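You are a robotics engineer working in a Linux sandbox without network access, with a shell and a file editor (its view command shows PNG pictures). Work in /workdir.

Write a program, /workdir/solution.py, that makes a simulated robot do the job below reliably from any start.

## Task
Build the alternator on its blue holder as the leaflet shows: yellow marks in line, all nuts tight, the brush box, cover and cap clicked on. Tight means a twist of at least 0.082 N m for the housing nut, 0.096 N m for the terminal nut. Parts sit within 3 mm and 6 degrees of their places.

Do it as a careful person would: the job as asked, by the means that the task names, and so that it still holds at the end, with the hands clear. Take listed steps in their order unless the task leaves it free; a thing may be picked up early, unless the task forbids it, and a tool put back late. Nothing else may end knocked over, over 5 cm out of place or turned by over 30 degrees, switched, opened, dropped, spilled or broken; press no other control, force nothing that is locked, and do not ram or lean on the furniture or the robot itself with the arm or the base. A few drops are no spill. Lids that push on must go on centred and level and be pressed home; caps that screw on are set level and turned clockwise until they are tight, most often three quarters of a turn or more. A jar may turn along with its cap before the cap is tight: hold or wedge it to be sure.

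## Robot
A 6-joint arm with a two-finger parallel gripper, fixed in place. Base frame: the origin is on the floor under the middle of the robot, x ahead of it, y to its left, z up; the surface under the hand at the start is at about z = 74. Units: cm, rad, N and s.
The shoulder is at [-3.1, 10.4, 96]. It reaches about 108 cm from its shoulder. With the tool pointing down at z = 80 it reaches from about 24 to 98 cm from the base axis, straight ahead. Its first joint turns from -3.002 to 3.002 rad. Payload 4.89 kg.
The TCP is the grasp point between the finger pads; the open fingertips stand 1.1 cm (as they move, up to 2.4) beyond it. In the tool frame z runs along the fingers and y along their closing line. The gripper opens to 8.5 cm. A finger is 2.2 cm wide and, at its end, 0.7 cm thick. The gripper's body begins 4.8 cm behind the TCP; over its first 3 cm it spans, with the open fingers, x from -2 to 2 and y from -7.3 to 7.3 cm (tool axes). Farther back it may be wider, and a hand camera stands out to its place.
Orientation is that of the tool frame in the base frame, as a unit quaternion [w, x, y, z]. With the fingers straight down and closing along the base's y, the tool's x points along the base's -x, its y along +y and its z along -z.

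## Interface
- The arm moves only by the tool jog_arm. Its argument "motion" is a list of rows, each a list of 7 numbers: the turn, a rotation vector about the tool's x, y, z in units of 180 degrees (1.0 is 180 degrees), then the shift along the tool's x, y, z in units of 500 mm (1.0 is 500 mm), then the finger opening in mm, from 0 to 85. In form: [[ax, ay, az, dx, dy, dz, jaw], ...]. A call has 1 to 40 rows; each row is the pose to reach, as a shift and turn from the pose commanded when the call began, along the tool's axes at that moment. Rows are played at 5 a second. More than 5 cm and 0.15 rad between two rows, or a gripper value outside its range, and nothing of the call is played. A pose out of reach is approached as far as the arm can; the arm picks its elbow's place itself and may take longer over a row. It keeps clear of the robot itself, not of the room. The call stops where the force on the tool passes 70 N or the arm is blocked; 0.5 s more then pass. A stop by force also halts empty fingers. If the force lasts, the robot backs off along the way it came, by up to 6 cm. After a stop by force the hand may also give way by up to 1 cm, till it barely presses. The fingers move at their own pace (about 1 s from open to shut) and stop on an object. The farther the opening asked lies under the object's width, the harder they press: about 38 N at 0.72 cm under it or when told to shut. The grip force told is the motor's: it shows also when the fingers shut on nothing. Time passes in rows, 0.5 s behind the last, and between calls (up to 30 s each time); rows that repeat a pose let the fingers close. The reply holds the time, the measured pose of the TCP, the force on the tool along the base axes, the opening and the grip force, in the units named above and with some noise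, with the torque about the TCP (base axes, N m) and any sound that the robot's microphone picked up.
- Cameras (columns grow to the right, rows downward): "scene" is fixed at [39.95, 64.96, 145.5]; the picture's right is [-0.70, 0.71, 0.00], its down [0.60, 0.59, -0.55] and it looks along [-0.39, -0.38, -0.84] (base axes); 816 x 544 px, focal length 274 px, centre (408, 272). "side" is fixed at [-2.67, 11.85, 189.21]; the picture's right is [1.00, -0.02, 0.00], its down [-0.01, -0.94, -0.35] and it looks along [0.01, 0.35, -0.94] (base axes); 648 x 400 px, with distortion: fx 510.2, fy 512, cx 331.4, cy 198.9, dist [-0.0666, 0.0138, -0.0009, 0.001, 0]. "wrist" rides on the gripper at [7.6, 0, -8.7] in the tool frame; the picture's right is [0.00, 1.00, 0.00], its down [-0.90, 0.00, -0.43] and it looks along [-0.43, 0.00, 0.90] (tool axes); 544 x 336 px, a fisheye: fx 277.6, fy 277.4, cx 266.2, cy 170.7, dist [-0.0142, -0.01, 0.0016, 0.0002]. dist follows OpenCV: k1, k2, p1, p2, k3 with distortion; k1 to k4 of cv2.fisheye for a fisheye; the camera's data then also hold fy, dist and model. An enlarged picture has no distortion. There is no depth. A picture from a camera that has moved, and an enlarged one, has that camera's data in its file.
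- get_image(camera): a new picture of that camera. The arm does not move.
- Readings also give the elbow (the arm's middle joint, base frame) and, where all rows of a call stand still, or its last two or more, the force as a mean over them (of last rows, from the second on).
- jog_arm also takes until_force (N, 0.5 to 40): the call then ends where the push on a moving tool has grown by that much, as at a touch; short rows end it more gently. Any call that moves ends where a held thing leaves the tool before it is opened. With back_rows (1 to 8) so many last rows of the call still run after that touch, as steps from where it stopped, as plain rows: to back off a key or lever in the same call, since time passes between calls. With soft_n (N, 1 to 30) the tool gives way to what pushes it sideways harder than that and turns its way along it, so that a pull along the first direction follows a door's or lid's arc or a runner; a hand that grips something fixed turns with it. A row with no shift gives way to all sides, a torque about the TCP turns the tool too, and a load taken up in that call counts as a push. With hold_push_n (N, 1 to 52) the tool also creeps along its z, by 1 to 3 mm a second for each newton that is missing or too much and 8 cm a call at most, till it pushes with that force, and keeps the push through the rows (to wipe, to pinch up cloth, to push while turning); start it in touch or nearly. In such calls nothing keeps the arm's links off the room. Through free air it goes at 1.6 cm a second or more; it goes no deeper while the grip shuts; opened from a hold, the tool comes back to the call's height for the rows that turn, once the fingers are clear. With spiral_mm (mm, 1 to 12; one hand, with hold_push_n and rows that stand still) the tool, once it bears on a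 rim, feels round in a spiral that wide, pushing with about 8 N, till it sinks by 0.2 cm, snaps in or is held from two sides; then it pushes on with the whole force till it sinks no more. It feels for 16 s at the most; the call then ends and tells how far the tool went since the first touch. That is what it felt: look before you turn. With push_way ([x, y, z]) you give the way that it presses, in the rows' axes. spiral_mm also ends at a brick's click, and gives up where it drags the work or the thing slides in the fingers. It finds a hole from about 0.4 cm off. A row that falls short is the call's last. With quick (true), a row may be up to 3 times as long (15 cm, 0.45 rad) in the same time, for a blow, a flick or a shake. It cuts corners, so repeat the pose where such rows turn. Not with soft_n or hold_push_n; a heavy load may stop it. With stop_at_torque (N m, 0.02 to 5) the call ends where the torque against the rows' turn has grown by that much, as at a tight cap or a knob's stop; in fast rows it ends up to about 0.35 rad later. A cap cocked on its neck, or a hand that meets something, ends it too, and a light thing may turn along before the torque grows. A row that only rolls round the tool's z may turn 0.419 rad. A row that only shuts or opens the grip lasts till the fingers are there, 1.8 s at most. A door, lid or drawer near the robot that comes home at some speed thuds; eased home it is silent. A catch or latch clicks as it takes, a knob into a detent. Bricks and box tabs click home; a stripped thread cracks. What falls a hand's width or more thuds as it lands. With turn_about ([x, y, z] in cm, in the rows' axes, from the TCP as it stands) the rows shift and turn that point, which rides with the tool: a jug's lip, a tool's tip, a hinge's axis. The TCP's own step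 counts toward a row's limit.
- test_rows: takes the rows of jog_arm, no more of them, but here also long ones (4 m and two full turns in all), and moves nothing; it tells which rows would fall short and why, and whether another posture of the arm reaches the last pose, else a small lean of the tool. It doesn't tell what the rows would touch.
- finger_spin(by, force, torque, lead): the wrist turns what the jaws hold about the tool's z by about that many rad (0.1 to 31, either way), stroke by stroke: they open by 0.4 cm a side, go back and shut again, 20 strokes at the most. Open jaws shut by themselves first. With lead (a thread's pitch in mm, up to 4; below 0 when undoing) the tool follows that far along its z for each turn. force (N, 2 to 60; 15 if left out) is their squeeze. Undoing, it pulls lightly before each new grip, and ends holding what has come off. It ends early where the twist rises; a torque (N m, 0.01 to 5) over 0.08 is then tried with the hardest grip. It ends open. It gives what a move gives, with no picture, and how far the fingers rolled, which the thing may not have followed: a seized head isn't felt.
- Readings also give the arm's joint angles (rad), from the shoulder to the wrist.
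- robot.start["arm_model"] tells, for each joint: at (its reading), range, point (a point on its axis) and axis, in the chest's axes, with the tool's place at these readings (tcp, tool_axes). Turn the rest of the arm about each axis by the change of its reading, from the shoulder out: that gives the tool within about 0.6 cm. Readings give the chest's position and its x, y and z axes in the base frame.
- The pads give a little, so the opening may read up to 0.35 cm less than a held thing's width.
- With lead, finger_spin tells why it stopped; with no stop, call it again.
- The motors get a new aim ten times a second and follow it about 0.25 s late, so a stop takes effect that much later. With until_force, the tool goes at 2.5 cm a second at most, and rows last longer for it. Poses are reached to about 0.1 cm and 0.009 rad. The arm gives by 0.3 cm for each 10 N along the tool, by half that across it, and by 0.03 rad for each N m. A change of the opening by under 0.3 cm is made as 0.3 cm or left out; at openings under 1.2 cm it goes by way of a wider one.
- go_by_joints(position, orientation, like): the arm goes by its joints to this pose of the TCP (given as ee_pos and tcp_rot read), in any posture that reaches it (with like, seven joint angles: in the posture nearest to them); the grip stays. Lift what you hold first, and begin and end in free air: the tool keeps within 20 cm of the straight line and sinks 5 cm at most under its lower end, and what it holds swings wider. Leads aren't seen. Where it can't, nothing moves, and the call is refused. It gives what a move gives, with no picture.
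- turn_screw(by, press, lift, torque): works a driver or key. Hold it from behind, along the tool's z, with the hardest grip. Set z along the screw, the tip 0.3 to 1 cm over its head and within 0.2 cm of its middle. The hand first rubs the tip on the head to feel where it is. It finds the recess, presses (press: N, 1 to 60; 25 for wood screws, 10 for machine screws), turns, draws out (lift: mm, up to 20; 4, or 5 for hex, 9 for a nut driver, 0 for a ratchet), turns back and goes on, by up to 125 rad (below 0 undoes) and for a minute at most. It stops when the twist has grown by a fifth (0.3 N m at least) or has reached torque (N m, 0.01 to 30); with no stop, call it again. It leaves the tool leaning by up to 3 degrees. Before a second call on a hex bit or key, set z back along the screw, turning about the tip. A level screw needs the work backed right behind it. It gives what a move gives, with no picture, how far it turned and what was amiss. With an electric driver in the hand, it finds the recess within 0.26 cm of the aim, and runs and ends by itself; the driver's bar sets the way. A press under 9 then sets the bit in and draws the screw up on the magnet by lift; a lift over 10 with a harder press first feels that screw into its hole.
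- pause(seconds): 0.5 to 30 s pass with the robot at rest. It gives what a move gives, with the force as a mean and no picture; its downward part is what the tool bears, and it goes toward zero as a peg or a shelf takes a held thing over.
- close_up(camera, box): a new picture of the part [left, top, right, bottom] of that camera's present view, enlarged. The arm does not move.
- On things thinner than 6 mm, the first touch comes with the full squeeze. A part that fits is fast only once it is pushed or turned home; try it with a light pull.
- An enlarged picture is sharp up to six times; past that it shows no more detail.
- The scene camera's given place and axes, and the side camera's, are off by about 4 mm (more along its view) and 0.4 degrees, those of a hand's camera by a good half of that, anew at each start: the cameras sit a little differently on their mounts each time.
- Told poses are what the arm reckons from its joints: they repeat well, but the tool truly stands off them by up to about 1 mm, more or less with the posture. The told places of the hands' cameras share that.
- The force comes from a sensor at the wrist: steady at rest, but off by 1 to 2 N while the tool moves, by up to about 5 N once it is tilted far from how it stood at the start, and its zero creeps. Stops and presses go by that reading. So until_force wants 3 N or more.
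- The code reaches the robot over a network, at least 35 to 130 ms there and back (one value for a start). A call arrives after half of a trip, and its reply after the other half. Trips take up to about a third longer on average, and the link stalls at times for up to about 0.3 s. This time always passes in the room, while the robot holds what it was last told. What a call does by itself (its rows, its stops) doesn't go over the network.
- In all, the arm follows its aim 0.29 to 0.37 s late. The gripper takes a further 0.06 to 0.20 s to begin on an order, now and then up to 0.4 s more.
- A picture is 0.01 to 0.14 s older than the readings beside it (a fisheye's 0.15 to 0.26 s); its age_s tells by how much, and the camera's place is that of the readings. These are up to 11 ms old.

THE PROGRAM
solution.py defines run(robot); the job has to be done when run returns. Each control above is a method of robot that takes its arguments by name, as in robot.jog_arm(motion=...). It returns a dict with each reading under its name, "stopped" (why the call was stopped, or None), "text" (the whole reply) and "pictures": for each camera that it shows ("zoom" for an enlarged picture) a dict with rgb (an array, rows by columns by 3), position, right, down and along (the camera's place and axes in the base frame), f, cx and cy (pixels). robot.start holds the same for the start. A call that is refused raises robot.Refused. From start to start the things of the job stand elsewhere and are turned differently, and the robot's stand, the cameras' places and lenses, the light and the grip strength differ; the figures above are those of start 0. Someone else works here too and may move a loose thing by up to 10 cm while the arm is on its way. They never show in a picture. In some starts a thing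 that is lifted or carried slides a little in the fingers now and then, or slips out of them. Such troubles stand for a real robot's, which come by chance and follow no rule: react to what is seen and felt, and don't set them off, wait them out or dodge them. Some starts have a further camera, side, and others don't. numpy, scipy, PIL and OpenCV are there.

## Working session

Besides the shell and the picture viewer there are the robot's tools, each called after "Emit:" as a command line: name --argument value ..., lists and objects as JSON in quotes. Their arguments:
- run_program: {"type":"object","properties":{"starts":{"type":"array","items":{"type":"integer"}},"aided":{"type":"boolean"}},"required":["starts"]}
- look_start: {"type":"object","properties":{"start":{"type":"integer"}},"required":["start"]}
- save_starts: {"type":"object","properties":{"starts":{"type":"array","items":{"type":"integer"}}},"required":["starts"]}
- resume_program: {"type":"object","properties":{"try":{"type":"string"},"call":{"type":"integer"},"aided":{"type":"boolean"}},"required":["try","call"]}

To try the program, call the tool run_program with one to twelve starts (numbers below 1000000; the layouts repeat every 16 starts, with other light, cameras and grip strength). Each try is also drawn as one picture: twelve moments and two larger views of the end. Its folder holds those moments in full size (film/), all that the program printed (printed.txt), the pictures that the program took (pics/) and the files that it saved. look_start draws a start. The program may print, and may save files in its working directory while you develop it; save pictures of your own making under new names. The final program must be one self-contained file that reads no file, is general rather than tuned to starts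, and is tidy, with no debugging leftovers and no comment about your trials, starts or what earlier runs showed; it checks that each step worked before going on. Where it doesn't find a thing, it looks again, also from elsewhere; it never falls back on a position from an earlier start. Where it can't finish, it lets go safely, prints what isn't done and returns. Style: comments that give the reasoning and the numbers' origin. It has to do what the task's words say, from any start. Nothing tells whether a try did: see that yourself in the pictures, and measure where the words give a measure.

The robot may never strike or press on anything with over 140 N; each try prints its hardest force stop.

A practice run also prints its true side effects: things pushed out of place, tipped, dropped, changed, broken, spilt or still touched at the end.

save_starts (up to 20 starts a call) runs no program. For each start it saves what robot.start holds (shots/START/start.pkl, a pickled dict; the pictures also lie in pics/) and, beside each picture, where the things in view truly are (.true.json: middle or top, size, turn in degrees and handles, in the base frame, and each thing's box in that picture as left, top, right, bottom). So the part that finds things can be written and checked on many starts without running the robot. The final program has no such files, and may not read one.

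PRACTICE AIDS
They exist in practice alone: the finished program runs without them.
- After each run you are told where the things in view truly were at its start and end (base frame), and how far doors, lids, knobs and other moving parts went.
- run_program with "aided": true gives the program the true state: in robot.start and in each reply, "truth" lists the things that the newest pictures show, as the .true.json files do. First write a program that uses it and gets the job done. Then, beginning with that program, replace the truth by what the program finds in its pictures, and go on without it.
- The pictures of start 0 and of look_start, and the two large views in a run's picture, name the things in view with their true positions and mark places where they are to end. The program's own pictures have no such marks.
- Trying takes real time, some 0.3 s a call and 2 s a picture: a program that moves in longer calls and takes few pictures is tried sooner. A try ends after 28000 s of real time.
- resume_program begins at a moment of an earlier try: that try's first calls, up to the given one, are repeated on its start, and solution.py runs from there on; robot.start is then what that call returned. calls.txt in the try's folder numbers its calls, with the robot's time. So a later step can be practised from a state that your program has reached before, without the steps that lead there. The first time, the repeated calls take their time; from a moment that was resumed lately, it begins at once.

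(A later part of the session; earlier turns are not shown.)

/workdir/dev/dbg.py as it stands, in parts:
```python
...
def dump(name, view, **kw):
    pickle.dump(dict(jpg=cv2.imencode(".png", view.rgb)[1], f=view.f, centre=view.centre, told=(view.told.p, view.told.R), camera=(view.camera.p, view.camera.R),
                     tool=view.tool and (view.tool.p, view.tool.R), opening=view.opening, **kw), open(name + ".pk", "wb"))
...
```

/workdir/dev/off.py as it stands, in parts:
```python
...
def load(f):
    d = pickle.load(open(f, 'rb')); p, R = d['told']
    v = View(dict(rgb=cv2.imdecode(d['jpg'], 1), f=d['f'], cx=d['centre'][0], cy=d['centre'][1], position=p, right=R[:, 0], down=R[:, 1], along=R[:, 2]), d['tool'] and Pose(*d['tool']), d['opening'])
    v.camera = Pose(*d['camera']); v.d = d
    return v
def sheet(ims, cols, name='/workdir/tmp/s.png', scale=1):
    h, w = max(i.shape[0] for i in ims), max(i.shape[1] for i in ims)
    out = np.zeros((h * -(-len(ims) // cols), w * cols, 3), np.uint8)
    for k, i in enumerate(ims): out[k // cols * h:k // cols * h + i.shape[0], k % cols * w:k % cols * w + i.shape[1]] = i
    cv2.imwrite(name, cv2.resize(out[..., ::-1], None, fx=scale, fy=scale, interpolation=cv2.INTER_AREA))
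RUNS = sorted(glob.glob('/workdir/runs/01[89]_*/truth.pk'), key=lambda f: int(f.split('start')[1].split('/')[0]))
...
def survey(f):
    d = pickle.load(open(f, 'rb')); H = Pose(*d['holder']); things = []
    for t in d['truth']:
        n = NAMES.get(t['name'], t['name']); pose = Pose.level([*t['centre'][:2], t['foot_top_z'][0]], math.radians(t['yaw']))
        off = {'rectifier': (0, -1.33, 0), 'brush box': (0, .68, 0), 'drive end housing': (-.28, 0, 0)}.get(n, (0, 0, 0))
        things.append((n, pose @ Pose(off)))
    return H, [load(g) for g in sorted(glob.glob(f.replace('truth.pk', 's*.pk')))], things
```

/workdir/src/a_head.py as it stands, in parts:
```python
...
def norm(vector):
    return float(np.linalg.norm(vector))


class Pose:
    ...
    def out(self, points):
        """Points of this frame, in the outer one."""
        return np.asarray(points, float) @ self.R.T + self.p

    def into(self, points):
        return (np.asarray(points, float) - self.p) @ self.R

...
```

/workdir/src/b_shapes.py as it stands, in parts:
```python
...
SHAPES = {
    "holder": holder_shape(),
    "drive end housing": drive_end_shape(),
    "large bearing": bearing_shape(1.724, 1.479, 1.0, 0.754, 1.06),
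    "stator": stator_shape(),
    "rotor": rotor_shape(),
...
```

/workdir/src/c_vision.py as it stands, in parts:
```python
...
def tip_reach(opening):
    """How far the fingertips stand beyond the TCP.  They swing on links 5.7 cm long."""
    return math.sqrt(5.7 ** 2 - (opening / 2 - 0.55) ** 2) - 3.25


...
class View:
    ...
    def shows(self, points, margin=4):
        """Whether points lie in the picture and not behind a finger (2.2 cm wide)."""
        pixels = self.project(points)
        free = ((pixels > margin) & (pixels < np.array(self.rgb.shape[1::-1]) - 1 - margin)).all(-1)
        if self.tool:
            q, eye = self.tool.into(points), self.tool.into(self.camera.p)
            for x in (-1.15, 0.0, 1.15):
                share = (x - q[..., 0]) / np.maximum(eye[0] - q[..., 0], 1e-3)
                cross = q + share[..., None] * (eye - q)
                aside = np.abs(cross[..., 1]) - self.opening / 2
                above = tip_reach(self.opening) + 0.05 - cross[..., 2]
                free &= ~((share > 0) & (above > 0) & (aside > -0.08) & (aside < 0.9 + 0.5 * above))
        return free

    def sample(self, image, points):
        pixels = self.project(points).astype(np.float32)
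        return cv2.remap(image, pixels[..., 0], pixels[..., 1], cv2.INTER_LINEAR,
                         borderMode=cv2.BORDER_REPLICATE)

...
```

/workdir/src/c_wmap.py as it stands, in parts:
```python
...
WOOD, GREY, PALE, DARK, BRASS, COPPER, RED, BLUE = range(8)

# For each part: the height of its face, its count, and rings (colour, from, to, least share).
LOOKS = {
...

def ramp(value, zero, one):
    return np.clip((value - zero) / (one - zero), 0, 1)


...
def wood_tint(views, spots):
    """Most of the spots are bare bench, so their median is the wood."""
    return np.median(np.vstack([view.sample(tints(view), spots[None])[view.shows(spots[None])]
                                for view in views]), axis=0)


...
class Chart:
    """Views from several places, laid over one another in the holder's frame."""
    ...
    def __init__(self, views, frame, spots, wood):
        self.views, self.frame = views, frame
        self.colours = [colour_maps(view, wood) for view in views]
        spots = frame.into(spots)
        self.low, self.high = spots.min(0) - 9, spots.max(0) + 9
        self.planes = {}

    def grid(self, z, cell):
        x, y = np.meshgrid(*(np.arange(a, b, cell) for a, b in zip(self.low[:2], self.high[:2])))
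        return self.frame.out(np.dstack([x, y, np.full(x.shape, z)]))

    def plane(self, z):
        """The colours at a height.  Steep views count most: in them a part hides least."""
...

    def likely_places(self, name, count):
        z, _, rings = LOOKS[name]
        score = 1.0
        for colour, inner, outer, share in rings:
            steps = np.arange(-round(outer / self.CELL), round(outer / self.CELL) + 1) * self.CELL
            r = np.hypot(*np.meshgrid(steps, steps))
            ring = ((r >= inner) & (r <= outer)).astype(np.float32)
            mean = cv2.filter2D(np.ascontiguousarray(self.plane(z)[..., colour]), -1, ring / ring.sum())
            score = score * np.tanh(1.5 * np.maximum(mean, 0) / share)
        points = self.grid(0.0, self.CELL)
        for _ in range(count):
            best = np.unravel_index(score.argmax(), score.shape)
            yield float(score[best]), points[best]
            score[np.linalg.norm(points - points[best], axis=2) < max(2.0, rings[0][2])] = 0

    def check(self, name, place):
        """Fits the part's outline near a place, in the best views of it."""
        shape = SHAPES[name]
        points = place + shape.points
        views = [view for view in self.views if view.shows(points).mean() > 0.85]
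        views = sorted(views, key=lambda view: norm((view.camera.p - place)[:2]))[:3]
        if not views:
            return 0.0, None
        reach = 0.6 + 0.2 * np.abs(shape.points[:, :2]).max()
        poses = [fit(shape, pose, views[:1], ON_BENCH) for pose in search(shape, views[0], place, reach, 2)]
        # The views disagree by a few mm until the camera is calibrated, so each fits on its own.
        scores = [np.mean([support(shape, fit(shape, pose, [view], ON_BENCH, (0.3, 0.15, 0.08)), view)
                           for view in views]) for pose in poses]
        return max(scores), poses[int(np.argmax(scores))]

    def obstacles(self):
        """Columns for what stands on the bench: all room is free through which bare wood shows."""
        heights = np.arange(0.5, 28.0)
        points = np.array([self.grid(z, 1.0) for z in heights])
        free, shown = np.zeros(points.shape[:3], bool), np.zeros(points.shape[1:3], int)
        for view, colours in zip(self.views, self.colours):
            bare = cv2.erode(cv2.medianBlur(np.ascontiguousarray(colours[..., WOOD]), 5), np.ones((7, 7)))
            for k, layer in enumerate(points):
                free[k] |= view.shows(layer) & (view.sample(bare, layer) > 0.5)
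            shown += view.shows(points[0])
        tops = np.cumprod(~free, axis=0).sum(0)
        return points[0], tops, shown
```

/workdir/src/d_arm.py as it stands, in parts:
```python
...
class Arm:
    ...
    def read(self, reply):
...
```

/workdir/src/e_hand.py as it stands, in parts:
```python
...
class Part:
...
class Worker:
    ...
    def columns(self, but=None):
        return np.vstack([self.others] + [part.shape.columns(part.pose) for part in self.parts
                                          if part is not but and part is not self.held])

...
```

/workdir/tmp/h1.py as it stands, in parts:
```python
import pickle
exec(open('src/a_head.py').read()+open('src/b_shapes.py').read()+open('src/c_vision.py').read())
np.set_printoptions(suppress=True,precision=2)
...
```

View /workdir/tmp/s.png

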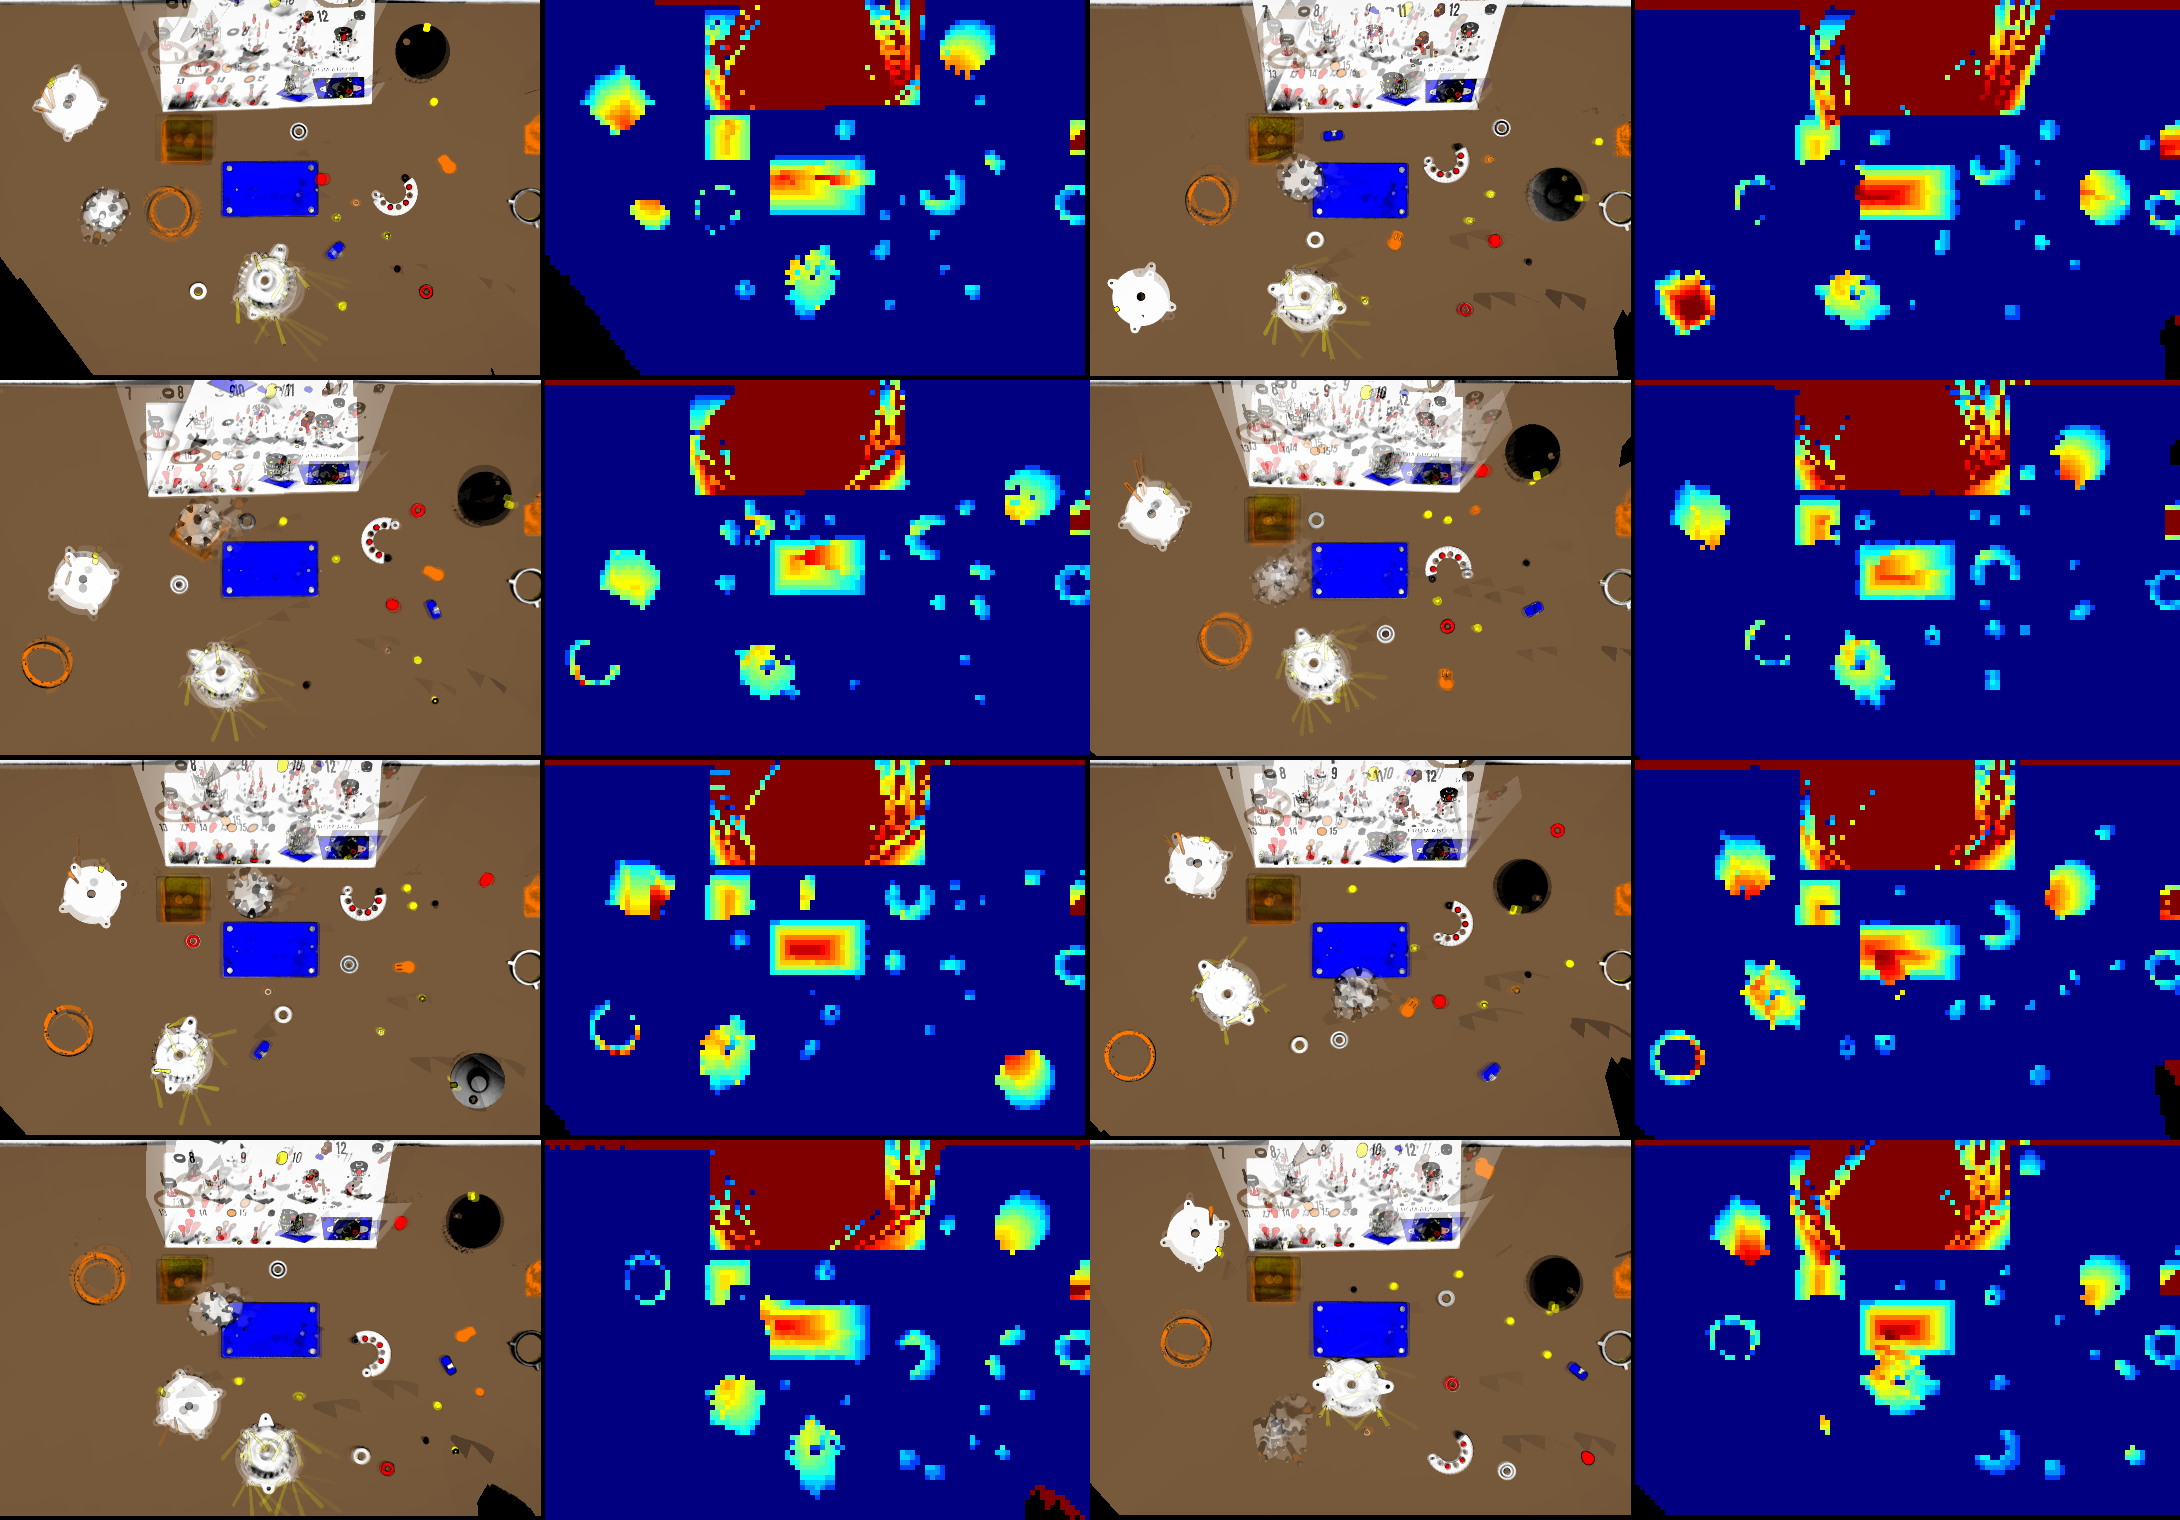

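```bash
cd /workdir; cat > tmp/t2.py <<'E'
exec(open('/workdir/dev/off.py').read())
ims=[]
fs=['runs/018_start1/s20.pk','runs/018_start1/s21.pk']+sorted(glob.glob('runs/01[456]*/v*grip*.pk'))[:6]
for f in fs:
    v=load(f); uu=np.dstack(np.meshgrid(np.arange(544.),np.arange(544.)))
    ray=np.dstack([(uu-v.centre)/v.f,np.ones((544,544))]); m=v.shows(v.camera.out(ray*40))
    im=v.rgb.copy(); im[cv2.morphologyEx(m.astype(np.uint8),cv2.MORPH_GRADIENT,np.ones((2,2)))>0]=(0,255,0); ims.append(im)
sheet(ims,4,scale=.8)
E
python3 tmp/t2.py
cat > tmp/t3.py <<'E'
exec(open('/workdir/dev/off.py').read())
for f in RUNS:
    H,vs,things=survey(f); t0=time.time()
    spots=H.out([(x,y,0) for x in np.arange(-45,46,3) for y in np.arange(-28,31,3)])
    c=Chart(vs,H,spots,wood_tint(vs,spots)); out=[]
    for n,(z,k,_) in LOOKS.items():
        for r,(s,p) in enumerate(c.likely_places(n,k+2)):
            sup,pose=c.check(n,p) if s>.03 else (0,None)
            q=pose.p if pose else p
            near=min(things,key=lambda t:norm((t[1].p-q)[:2])); d=norm((near[1].p-q)[:2])
            per=SHAPES[n].period
            out.append((n,r,s,sup,near[0] if d<1.5 else '-',d,(pose.yaw-near[1].yaw+per/2)%per-per/2 if per and pose else 0,H.into(q)[:2]))
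    pickle.dump(out,open(f'tmp/det{f.split("start")[1].split("/")[0]}.pk','wb')); print(f[-20:],time.time()-t0)
E
python3 tmp/t3.py | tail -3
cat > tmp/t4.py <<'E'
import pickle,glob,numpy as np
A={}
for f in glob.glob('/workdir/tmp/det*.pk'):
    for o in pickle.load(open(f,'rb')): A.setdefault(o[0],[]).append((f[16:-3],)+o)
for n,l in A.items():
    good=[o for o in l if o[5]==n or (n in('cap','terminal nut') and o[2]==0 and o[5]=='-')]; bad=[o for o in l if not any(o is g for g in good)]
    print(n,len(good),'col %.2f sup %.2f'%(min(o[3] for o in good),min(o[4] for o in good)),'prod',np.round(sorted(o[3]*o[4] for o in good)[:3],2),'err %.2f yaw %.2f'%(max([o[6] for o in good if o[5]==n]+[0]),max([abs(o[7]) for o in good if o[5]==n]+[0])),
      '| bad',[(o[0],o[5][:6],round(o[3],2),round(float(o[4]),2)) for o in sorted(bad,key=lambda o:-o[3]*o[4])[:3]])
E
python3 tmp/t4.py
```

```text
019_start29/truth.pk 11.643280267715454
019_start30/truth.pk 11.226852655410767
019_start31/truth.pk 11.123538255691528
drive end housing 15 col 0.88 sup 0.63 prod [0.55 0.64 0.66] err 0.51 yaw 0.01 | bad [('31', 'slip r', 0.94, 0.37), ('1', '-', 0.76, 0.42), ('23', 'slip r', 0.94, 0.33)]
large bearing 15 col 0.91 sup 0.70 prod [0.64 0.7  0.71] err 0.54 yaw 0.00 | bad [('2', 'sleeve', 0.87, 0.83), ('28', 'sleeve', 0.89, 0.72), ('23', 'sleeve', 0.87, 0.68)]
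stator 15 col 0.94 sup 0.66 prod [0.65 0.65 0.68] err 0.61 yaw 0.00 | bad [('29', '-', 0.85, 0.4), ('20', '-', 0.87, 0.35), ('23', '-', 0.85, 0.35)]
rotor 12 col 0.85 sup 0.61 prod [0.53 0.54 0.57] err 0.44 yaw 0.00 | bad [('23', '-', 0.81, 0.47), ('1', '-', 0.86, 0.43), ('21', '-', 0.86, 0.43)]
small bearing 11 col 0.45 sup 0.53 prod [0.25 0.34 0.44] err 0.85 yaw 0.00 | bad [('21', 'bush', 0.89, 0.44), ('30', 'bush', 0.77, 0.47), ('26', '-', 0.48, 0.6)]
sleeve 14 col 0.82 sup 0.79 prod [0.73 0.74 0.76] err 0.63 yaw 0.00 | bad [('25', 'large ', 0.83, 0.88), ('29', 'large ', 0.81, 0.85), ('3', 'large ', 0.87, 0.77)]
slip ring housing 15 col 0.87 sup 0.87 prod [0.78 0.8  0.81] err 0.54 yaw 0.01 | bad [('26', 'drive ', 0.86, 0.57), ('20', 'drive ', 0.88, 0.54), ('2', 'drive ', 0.87, 0.54)]
housing nut 60 col 0.61 sup 0.54 prod [0.48 0.51 0.51] err 0.92 yaw 0.52 | bad [('2', '-', 0.77, 0.63), ('29', '-', 0.77, 0.56), ('1', '-', 0.68, 0.62)]
regulator 15 col 0.85 sup 0.59 prod [0.52 0.52 0.52] err 0.62 yaw 0.01 | bad [('25', '-', 0.81, 0.44), ('23', '-', 0.82, 0.43), ('29', '-', 0.82, 0.43)]
rectifier 15 col 0.65 sup 0.82 prod [0.55 0.55 0.56] err 0.53 yaw 0.01 | bad [('30', '-', 0.52, 0.38), ('21', '-', 0.46, 0.35), ('21', '-', 0.45, 0.31)]
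brush box 15 col 0.70 sup 0.61 prod [0.43 0.65 0.68] err 0.55 yaw 0.03 | bad [('30', '-', 0.77, 0.57), ('3', '-', 0.79, 0.51), ('0', '-', 0.84, 0.48)]
cover 15 col 0.77 sup 0.88 prod [0.68 0.81 0.81] err 0.50 yaw 0.01 | bad [('1', '-', 0.52, 0.31), ('20', '-', 0.57, 0.28), ('21', '-', 0.59, 0.26)]
bush 15 col 0.84 sup 0.82 prod [0.75 0.78 0.78] err 0.55 yaw 0.00 | bad [('29', 'small ', 0.75, 0.65), ('3', 'small ', 0.74, 0.54), ('22', 'small ', 0.78, 0.51)]
terminal nut 10 col 0.83 sup 0.43 prod [0.37 0.38 0.56] err 0.00 yaw 0.00 | bad [('1', '-', 0.85, 0.81), ('22', '-', 0.81, 0.79), ('28', '-', 0.81, 0.76)]
cap 15 col 0.87 sup 0.75 prod [0.67 0.69 0.7 ] err 0.00 yaw 0.00 | bad [('20', '-', 0.85, 0.79), ('22', '-', 0.86, 0.77), ('28', '-', 0.87, 0.75)]
```

View /workdir/tmp/s.png

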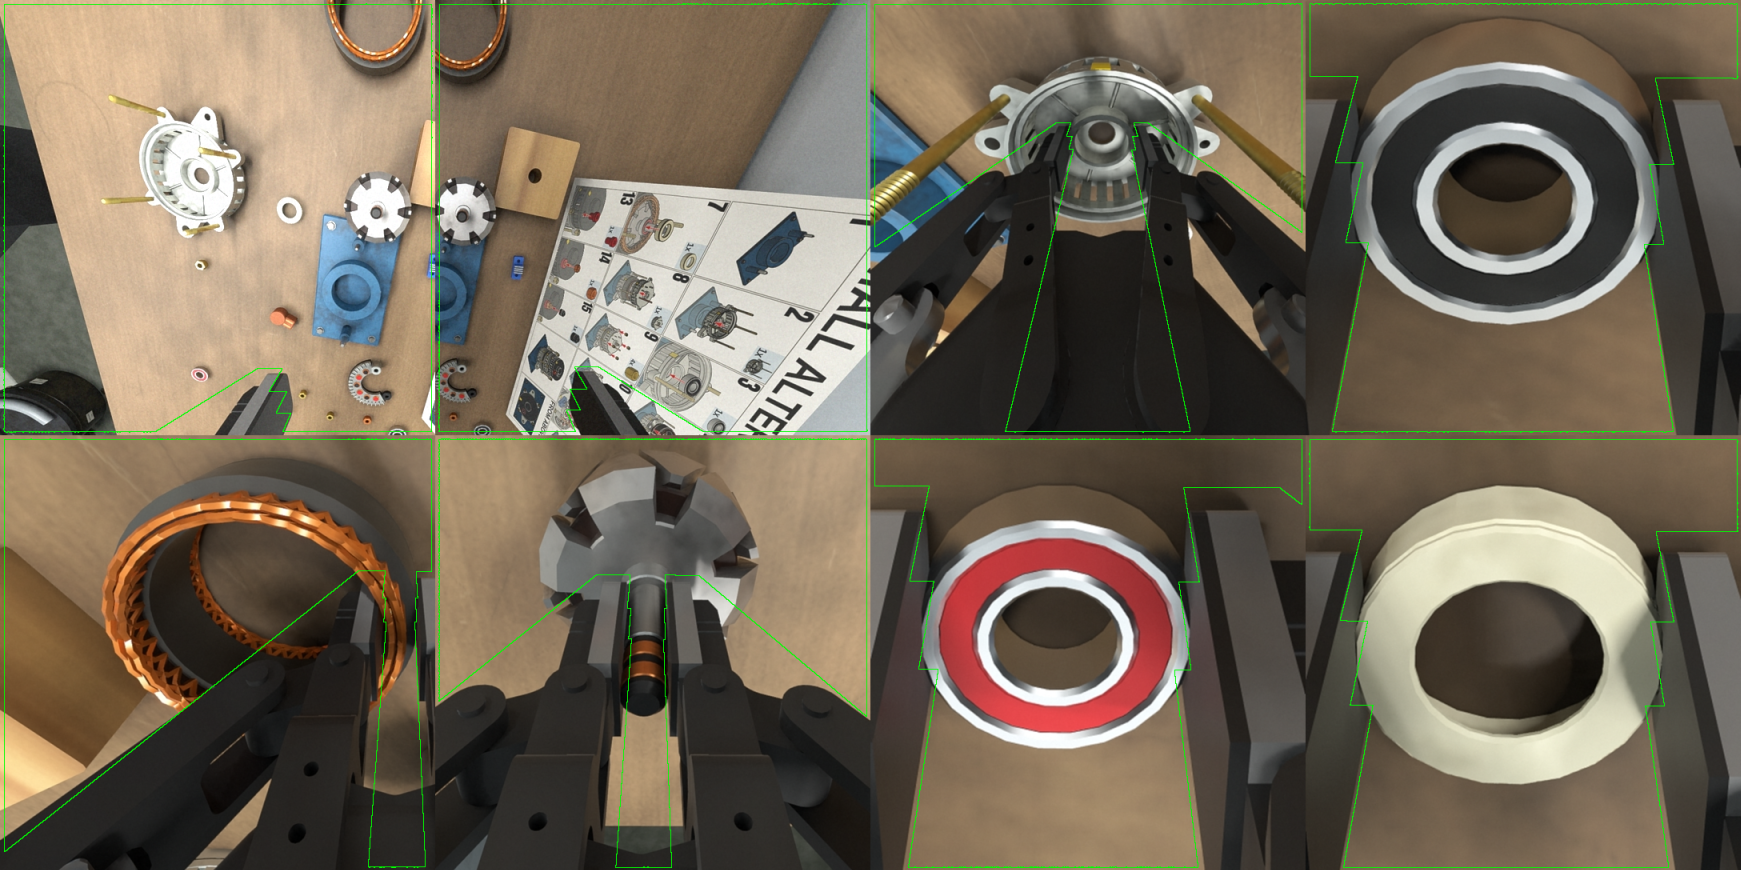

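```bash
cd /workdir; python3 - <<'E'
s=open('src/c_vision.py').read()
old=s[s.index("            for x in (-1.15, 0.0, 1.15):"):s.index("        return free\n")]
new='''            # The sight line crosses the fingers' near and far faces; does it meet one between?
            shares = [(x - q[..., 0]) / np.maximum(eye[0] - q[..., 0], 1e-3) for x in (-1.15, 1.15)]
            tip = tip_reach(self.opening) + 0.05
            below = (q[..., 2] - tip) / np.maximum(q[..., 2] - eye[2], 1e-3)
            first, last = np.maximum(np.maximum(shares[0], below), 0), shares[1]
            ends = [q + share[..., None] * (eye - q) for share in (first, last)]
            aside = [np.abs(end[..., 1]) - self.opening / 2 for end in ends]
            free &= ~((last > first) & (aside[0] > -0.08) & (aside[1] < 0.9 + 0.5 * (tip - ends[1][..., 2])))
'''
s=s.replace(old,new); open('src/c_vision.py','w').write(s)
E
cat > tmp/t5.py <<'E'
import pickle,glob,numpy as np
np.set_printoptions(precision=1,suppress=True)
for f in sorted(glob.glob('/workdir/tmp/det*.pk')):
    L=pickle.load(open(f,'rb'))
    for n in ('rotor','small bearing','sleeve'):
        l=[o for o in L if o[0]==n]
        if not any(o[4]==n for o in l): print(f[16:-3],n,[(o[4][:6],round(o[2],2),round(float(o[3]),2),round(o[5],1),o[7]) for o in l])
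    for n in ('cap','terminal nut'):
        l=[o for o in L if o[0]==n]
        print('    ',f[16:-3],n,[(o[4][:6],round(o[2],2),round(float(o[3]),2),o[7]) for o in l if o[2]>.4])
E
python3 tmp/t5.py
```

```text
     0 cap [('-', 0.91, 0.84, array([ 25.4, -15.9])), ('-', 0.87, 0.69, array([26.9,  2.3])), ('-', 0.82, 0.26, array([24.3, 36.9]))]
     0 terminal nut [('-', 0.87, 0.66, array([34.2,  6.1])), ('brush ', 0.86, 0.49, array([35.5,  4. ])), ('-', 0.79, 0.44, array([51.7,  7.7]))]
     1 cap [('-', 0.87, 0.86, array([ 33.7, -14.1])), ('-', 0.83, 0.63, array([19.2,  8.8])), ('-', 0.76, 0.29, array([40.1,  3.6]))]
     1 terminal nut [('brush ', 0.86, 0.35, array([  6.8, -10.6])), ('brush ', 0.85, 0.59, array([ 7.4, -9.5])), ('-', 0.85, 0.81, array([26. ,  6.2]))]
     2 cap [('-', 0.91, 0.87, array([ 28.3, -20.3])), ('-', 0.87, 0.61, array([  1.7, -15.5])), ('-', 0.74, 0.33, array([31.7, 13.4]))]
     2 terminal nut [('-', 0.94, 0.83, array([44.5, 11.4])), ('brush ', 0.86, 0.35, array([ 16.1, -17. ])), ('-', 0.84, 0.61, array([ 15., -15.]))]
     20 cap [('-', 0.88, 0.94, array([32.7, -6.5])), ('-', 0.85, 0.79, array([17.2,  3.8])), ('-', 0.75, 0.49, array([41.4, 18. ]))]
     20 terminal nut [('brush ', 0.88, 0.38, array([ 32.8, -15.9])), ('-', 0.82, 0.59, array([-37.5, -16.9])), ('-', 0.78, 0.51, array([-42.8, -12.2]))]
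21 small bearing [('bush', 0.89, 0.44, 0.7, array([24.5, 19.9])), ('-', 0.45, 0.52, 3.8, array([14.2, -1.4])), ('-', 0.43, 0.54, 3.8, array([18. ,  3.7]))]
     21 cap [('-', 0.9, 0.78, array([33.2,  1.5])), ('-', 0.83, 0.68, array([14.6, -1.4])), ('-', 0.77, 0.32, array([39.3, 24.5]))]
     21 terminal nut [('-', 0.93, 0.93, array([23.2, 12.3])), ('-', 0.83, 0.56, array([-31.3, -11.3])), ('-', 0.83, 0.54, array([ 17.8, -20.6]))]
22 small bearing [('-', 0.44, 0.53, 3.7, array([20.5,  3.3])), ('-', 0.41, 0.44, 3.4, array([18.1,  9. ])), ('-', 0.4, 0.45, 3.7, array([18.7,  3.9]))]
     22 cap [('-', 0.9, 0.81, array([ 43.9, -13. ])), ('-', 0.86, 0.77, array([22.8,  4. ])), ('-', 0.77, 0.49, array([39.7, 13.6]))]
     22 terminal nut [('brush ', 0.83, 0.42, array([ -0.2, -12.5])), ('-', 0.82, 0.56, array([-48.3,  -6.4])), ('-', 0.81, 0.79, array([24.4, -1. ]))]
     23 cap [('-', 0.9, 0.89, array([14.6, -0.9])), ('-', 0.85, 0.63, array([18.8,  9.9])), ('-', 0.75, 0.35, array([39.3, 23.3]))]
     23 terminal nut [('-', 0.87, 0.96, array([24.6,  4.1])), ('-', 0.84, 0.56, array([-33.4,   1.7])), ('-', 0.83, 0.62, array([-34.1,   5.2]))]
25 rotor [('-', 0.89, 0.0, 25.6, array([-20. ,  35.6])), ('-', 0.87, 0.31, 29.5, array([-15.4,  36.8])), ('-', 0.86, 0.37, 17.5, array([-18.2,  17. ]))]
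25 small bearing [('-', 0.46, 0.49, 3.2, array([23., 10.])), ('-', 0.45, 0.52, 4.0, array([17.1,  6.7])), ('-', 0.43, 0.48, 3.4, array([21.4, 11. ]))]
     25 cap [('-', 0.89, 0.75, array([27.9, 10.7])), ('-', 0.84, 0.71, array([17.1,  6.1])), ('-', 0.76, 0.27, array([38.7, 23.9]))]
     25 terminal nut [('-', 0.93, 0.83, array([ 40.3, -12.6])), ('brush ', 0.84, 0.36, array([  4.3, -10.4])), ('-', 0.82, 0.5, array([-42.7, -19.2]))]
     26 cap [('-', 0.88, 0.79, array([33. ,  9.3])), ('-', 0.85, 0.71, array([21.8, 11.7])), ('-', 0.7, 0.49, array([ 43.5, -20.7]))]
     26 terminal nut [('brush ', 0.88, 0.41, array([27.9, -4.1])), ('-', 0.86, 0.41, array([-43.6, -14. ])), ('-', 0.86, 0.56, array([25.7, -3.2]))]
27 rotor [('-', 0.92, 0.15, 32.2, array([-22.7,  37.6])), ('-', 0.88, 0.2, 34.3, array([-17.5,  38.1])), ('-', 0.86, 0.26, 27.9, array([-20.6,  32.1]))]
     27 cap [('-', 0.89, 0.87, array([16. ,  2.1])), ('-', 0.85, 0.31, array([-25.2,  38.3])), ('-', 0.83, 0.65, array([27.2,  5.9]))]
     27 terminal nut [('brush ', 0.87, 0.49, array([40.5,  2. ])), ('-', 0.86, 0.72, array([41.7,  0. ])), ('-', 0.8, 0.38, array([-44.2, -10.8]))]
     28 cap [('-', 0.9, 0.89, array([ 19.6, -23.3])), ('-', 0.87, 0.75, array([12.7,  8.8])), ('-', 0.73, 0.46, array([33.3, 14.1]))]
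     28 terminal nut [('-', 0.93, 0.74, array([39. ,  4.1])), ('brush ', 0.88, 0.47, array([29.4, -4.3])), ('-', 0.81, 0.76, array([27.9, -2.6]))]
29 small bearing [('-', 0.4, 0.47, 3.9, array([19.7,  8.4])), ('-', 0.39, 0.5, 3.4, array([19.2,  2.3])), ('-', 0.39, 0.44, 3.8, array([21.3,  5.2]))]
     29 cap [('-', 0.9, 0.82, array([33.6, -4.9])), ('-', 0.87, 0.67, array([17.5,  9. ])), ('-', 0.77, 0.32, array([33.6,  8.2]))]
     29 terminal nut [('-', 0.84, 0.43, array([-50.9, -20.8])), ('-', 0.84, 0.65, array([ 10.4, -11.1])), ('brush ', 0.84, 0.35, array([  9. , -12.4]))]
3 rotor [('-', 0.86, 0.35, 27.2, array([-17.7,  34.5])), ('-', 0.84, 0.39, 12.4, array([10.5, 19.4])), ('-', 0.83, 0.13, 28.9, array([-24.2,  34.5]))]
3 sleeve [('large ', 0.87, 0.77, 0.5, array([-18.4,  -2.8])), ('-', 0.79, 0.45, 6.4, array([-14.9, -17. ])), ('-', 0.78, 0.43, 12.1, array([-21.9,  16.6]))]
     3 cap [('-', 0.9, 0.88, array([  7.3, -23. ])), ('-', 0.86, 0.67, array([23.5,  2.7])), ('-', 0.73, 0.28, array([47.1, 16.5]))]
     3 terminal nut [('-', 0.88, 0.64, array([32. , -0.5])), ('brush ', 0.87, 0.4, array([33.3, -1.5])), ('-', 0.85, 0.63, array([-47.8, -21.2]))]
     30 cap [('-', 0.89, 0.85, array([ 31.2, -22.1])), ('-', 0.83, 0.71, array([16.8, -1.6])), ('-', 0.77, 0.26, array([ 44.8, -31.7]))]
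     30 terminal nut [('-', 0.94, 0.8, array([ 42.1, -12.5])), ('-', 0.87, 0.61, array([40.2,  0.3])), ('brush ', 0.87, 0.47, array([38. , -1.5]))]
     31 cap [('-', 0.88, 0.78, array([-1.3,  8.1])), ('-', 0.85, 0.65, array([ 19.8, -21.3])), ('-', 0.75, 0.32, array([43.4,  7.7]))]
     31 terminal nut [('-', 0.83, 0.46, array([-39. ,  -0.5])), ('-', 0.8, 0.48, array([-33.5,   1.7])), ('-', 0.78, 0.47, array([-39.1,  -3.2]))]
```

```bash
cd /workdir; python3 - <<'E'
s=open('src/c_wmap.py').read()
a=s.index("# For each part: the height"); b=s.index("def ramp")
s=s[:a]+'''# For each part, plainest first: the height of its face, and rings round its axis as
# (colour, inner radius, outer radius, the share of the ring that has this colour).
LOOKS = {
    "slip ring housing": (3.5, [(PALE, 1.2, 5.3, 1.0), (WOOD, 7.5, 9.0, 0.5)]),
    "drive end housing": (2.5, [(PALE, 1.0, 5.3, 0.8), (WOOD, 7.5, 9.0, 0.5)]),
    "cover": (3.5, [(DARK, 0.0, 5.1, 0.9), (WOOD, 7.0, 8.0, 0.4)]),
    "stator": (4.2, [(COPPER, 3.95, 4.6, 0.8), (WOOD, 6.5, 8.0, 0.4)]),
    "rectifier": (1.0, [(GREY, 2.4, 4.6, 0.5), (RED, 2.6, 3.6, 0.15), (WOOD, 0.0, 1.8, 0.9), (WOOD, 5.2, 5.8, 0.8)]),
    "rotor": (8.3, [(GREY, 0.0, 3.6, 1.0), (DARK, 2.4, 3.6, 0.25), (PALE, 1.0, 2.4, 0.2)]),
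    "regulator": (1.0, [(BLUE, 0.0, 1.7, 0.6), (WOOD, 2.3, 2.9, 0.8)]),
    "bush": (1.8, [(RED, 0.0, 0.9, 1.0), (WOOD, 2.0, 2.6, 0.6)]),
    "brush box": (1.8, [(COPPER, 0.0, 1.2, 1.0), (WOOD, 3.2, 3.8, 0.8)]),
    "large bearing": (1.0, [(GREY, 0.8, 1.7, 1.0), (DARK, 1.1, 1.4, 0.3), (PALE, 0.8, 1.7, 0.2), (WOOD, 2.3, 2.9, 0.8)]),
    "sleeve": (0.8, [(GREY, 1.0, 1.6, 0.9), (PALE, 1.0, 1.6, 0.5), (WOOD, 2.2, 2.8, 0.8)]),
    "small bearing": (0.8, [(RED, 0.7, 1.3, 0.7), (WOOD, 1.9, 2.5, 0.8)]),
    "housing nut": (0.8, [(BRASS, 0.0, 0.7, 0.7), (WOOD, 1.4, 2.0, 0.8)]),
    "terminal nut": (0.8, [(COPPER, 0.0, 0.8, 0.6), (WOOD, 1.4, 2.0, 0.9)]),
    "cap": (1.0, [(DARK, 0.0, 0.7, 0.9), (WOOD, 1.5, 2.1, 0.9)]),
}


'''+s[b:]
a=s.index("    def likely_places"); b=s.index("    def check(")
s=s[:a]+'''    def likely_places(self, name, taken):
        """The places whose colours suit the part best, outside the taken circles (x, y, radius)."""
        z, rings = LOOKS[name]
        points = self.grid(0.0, self.CELL)
        score = self.open_bench.copy()
        for colour, inner, outer, share in rings:
            steps = np.arange(-round(outer / self.CELL), round(outer / self.CELL) + 1) * self.CELL
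            r = np.hypot(*np.meshgrid(steps, steps))
            ring = ((r >= inner) & (r <= outer)).astype(np.float32)
            mean = cv2.filter2D(np.ascontiguousarray(self.plane(z)[..., colour]), -1, ring / ring.sum())
            score *= np.clip(mean / share, 0, 1) * (0.95 + 0.05 * mean)
        for x, y, radius in taken:
            score[np.hypot(points[..., 0] - x, points[..., 1] - y) < radius] = 0
        while score.max() > 0.1:
            best = np.unravel_index(score.argmax(), score.shape)
            yield float(score[best]), points[best]
            score[np.linalg.norm(points - points[best], axis=2) < max(2.0, rings[0][2])] = 0

    def pick(self, name, taken):
        """The best pose for the part by colours and outline together, or None."""
        best, choice = 0.15, None
        for _, (colours, place) in zip(range(5), self.likely_places(name, taken)):
            if colours > best:
                outline, pose = self.check(name, place)
                LOG.append((name, colours, outline, place))
                if outline > 0.45 and colours * outline > best:
                    best, choice = colours * outline, pose
        return choice

'''+s[b:]
a=s.index("    def obstacles")
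s=s[:a]+'''    def carve(self):
        """How high things stand on each square cm: all room is free through which bare wood shows."""
        layers = [self.grid(z, 1.0) for z in np.arange(0.5, 28.0)]
        free, shown = np.zeros(np.shape(layers)[:3], bool), False
        for view, colours in zip(self.views, self.colours):
            bare = cv2.erode(cv2.medianBlur(np.ascontiguousarray(colours[..., WOOD]), 5), np.ones((7, 7)))
            for k, layer in enumerate(layers):
                free[k] |= view.shows(layer) & (view.sample(bare, layer) > 0.8)
            shown |= view.shows(layers[0], 12)
        tops = (np.cumprod(~free, axis=0).sum(0) * shown).astype(np.uint8)
        # Brown pictures on the leaflet pass for wood and cut slits into it; those are filled.
        return np.where(tops > 0, cv2.morphologyEx(tops, cv2.MORPH_CLOSE, np.ones((5, 5))), 0)
LOG = []
'''
s=s.replace("        self.planes = {}\n","""        self.planes = {}
        self.tops = self.carve()
        # The leaflet, with its pictures of parts, is all that is both tall and wider than 13 cm.
        card = cv2.morphologyEx((self.tops > 0).astype(np.uint8), cv2.MORPH_OPEN, np.ones((15, 15)))
        self.open_bench = 1 - cv2.resize(card, self.grid(0.0, self.CELL).shape[1::-1]).astype(np.float32)
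""").replace("self.low, self.high = spots.min(0) - 9, spots.max(0) + 9","self.low, self.high = np.round(spots.min(0)) - 12, np.round(spots.max(0)) + 12")
open('src/c_wmap.py','w').write(s)
E
cat > tmp/t3.py <<'E'
exec(open('/workdir/dev/off.py').read())
crops=[];maps=[]
for f in RUNS:
    H,vs,things=survey(f); t0=time.time(); tag=f.split("start")[1].split("/")[0]
    spots=H.out([(x,y,0) for x in np.arange(-45,46,3) for y in np.arange(-28,31,3)])
    c=Chart(vs,H,spots,wood_tint(vs,spots)); taken=[(*H.out([x,0,0])[:2],5.4) for x in (-4,0,4)]; found=[]
    for n in LOOKS:
        for k in range(4 if n=='housing nut' else 1):
            LOG.clear(); pose=c.pick(n,taken)
            l=sorted(LOG,key=lambda o:-o[1]*o[2]); im=np.zeros((100,100,3),np.uint8)
            if pose:
                found.append((n,pose)); part=Part(n,pose)
                taken+= [(*pose.p[:2],1.5)] if n=='rotor' else [(x,y,r+.5) for x,y,r,_ in part.shape.columns(pose)]
                v=min([v for v in vs if v.shows(pose.p+part.shape.points).mean()>.85] or vs,key=lambda v:norm((v.camera.p-pose.p)[:2]))
                g=np.linspace(-1,1,100)*(part.size+.7); im=v.sample(v.rgb,pose.out(np.dstack([*np.meshgrid(g,-g),np.full((100,100),LOOKS[n][0])])))
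            cv2.putText(im,(' %.2f %.2f'%l[0][1:3] if l else ''),(0,10),0,.4,(255,255,255)); 
            if len(l)>1 and not (n=='housing nut' and k<3): cv2.putText(im,' %.2f %.2f'%l[1][1:3],(0,96),0,.4,(0,255,0))
            crops.append(im)
    pickle.dump((H.p,H.R,[(n,p.p,p.R) for n,p in found],c.grid(0,1.),c.tops),open(f'tmp/lay{tag}.pk','wb')); print(tag,round(time.time()-t0,1),end='; ')
    maps.append(cv2.resize(cv2.applyColorMap((np.sqrt(c.tops/28)*255).astype(np.uint8),cv2.COLORMAP_JET)[::-1,:,::-1],None,fx=3,fy=3,interpolation=0))
sheet(crops,18); sheet(maps,5,'/workdir/tmp/m.png')
E
python3 tmp/t3.py
```

```text
0 13.5; 1 13.8; 2 13.4; 3 14.8; 20 13.6; 21 15.0; 22 12.7; 23 12.6; 25 14.5; 26 12.1; 27 14.5; 28 13.5; 29 14.0; 30 12.8; 31 12.6; 
```

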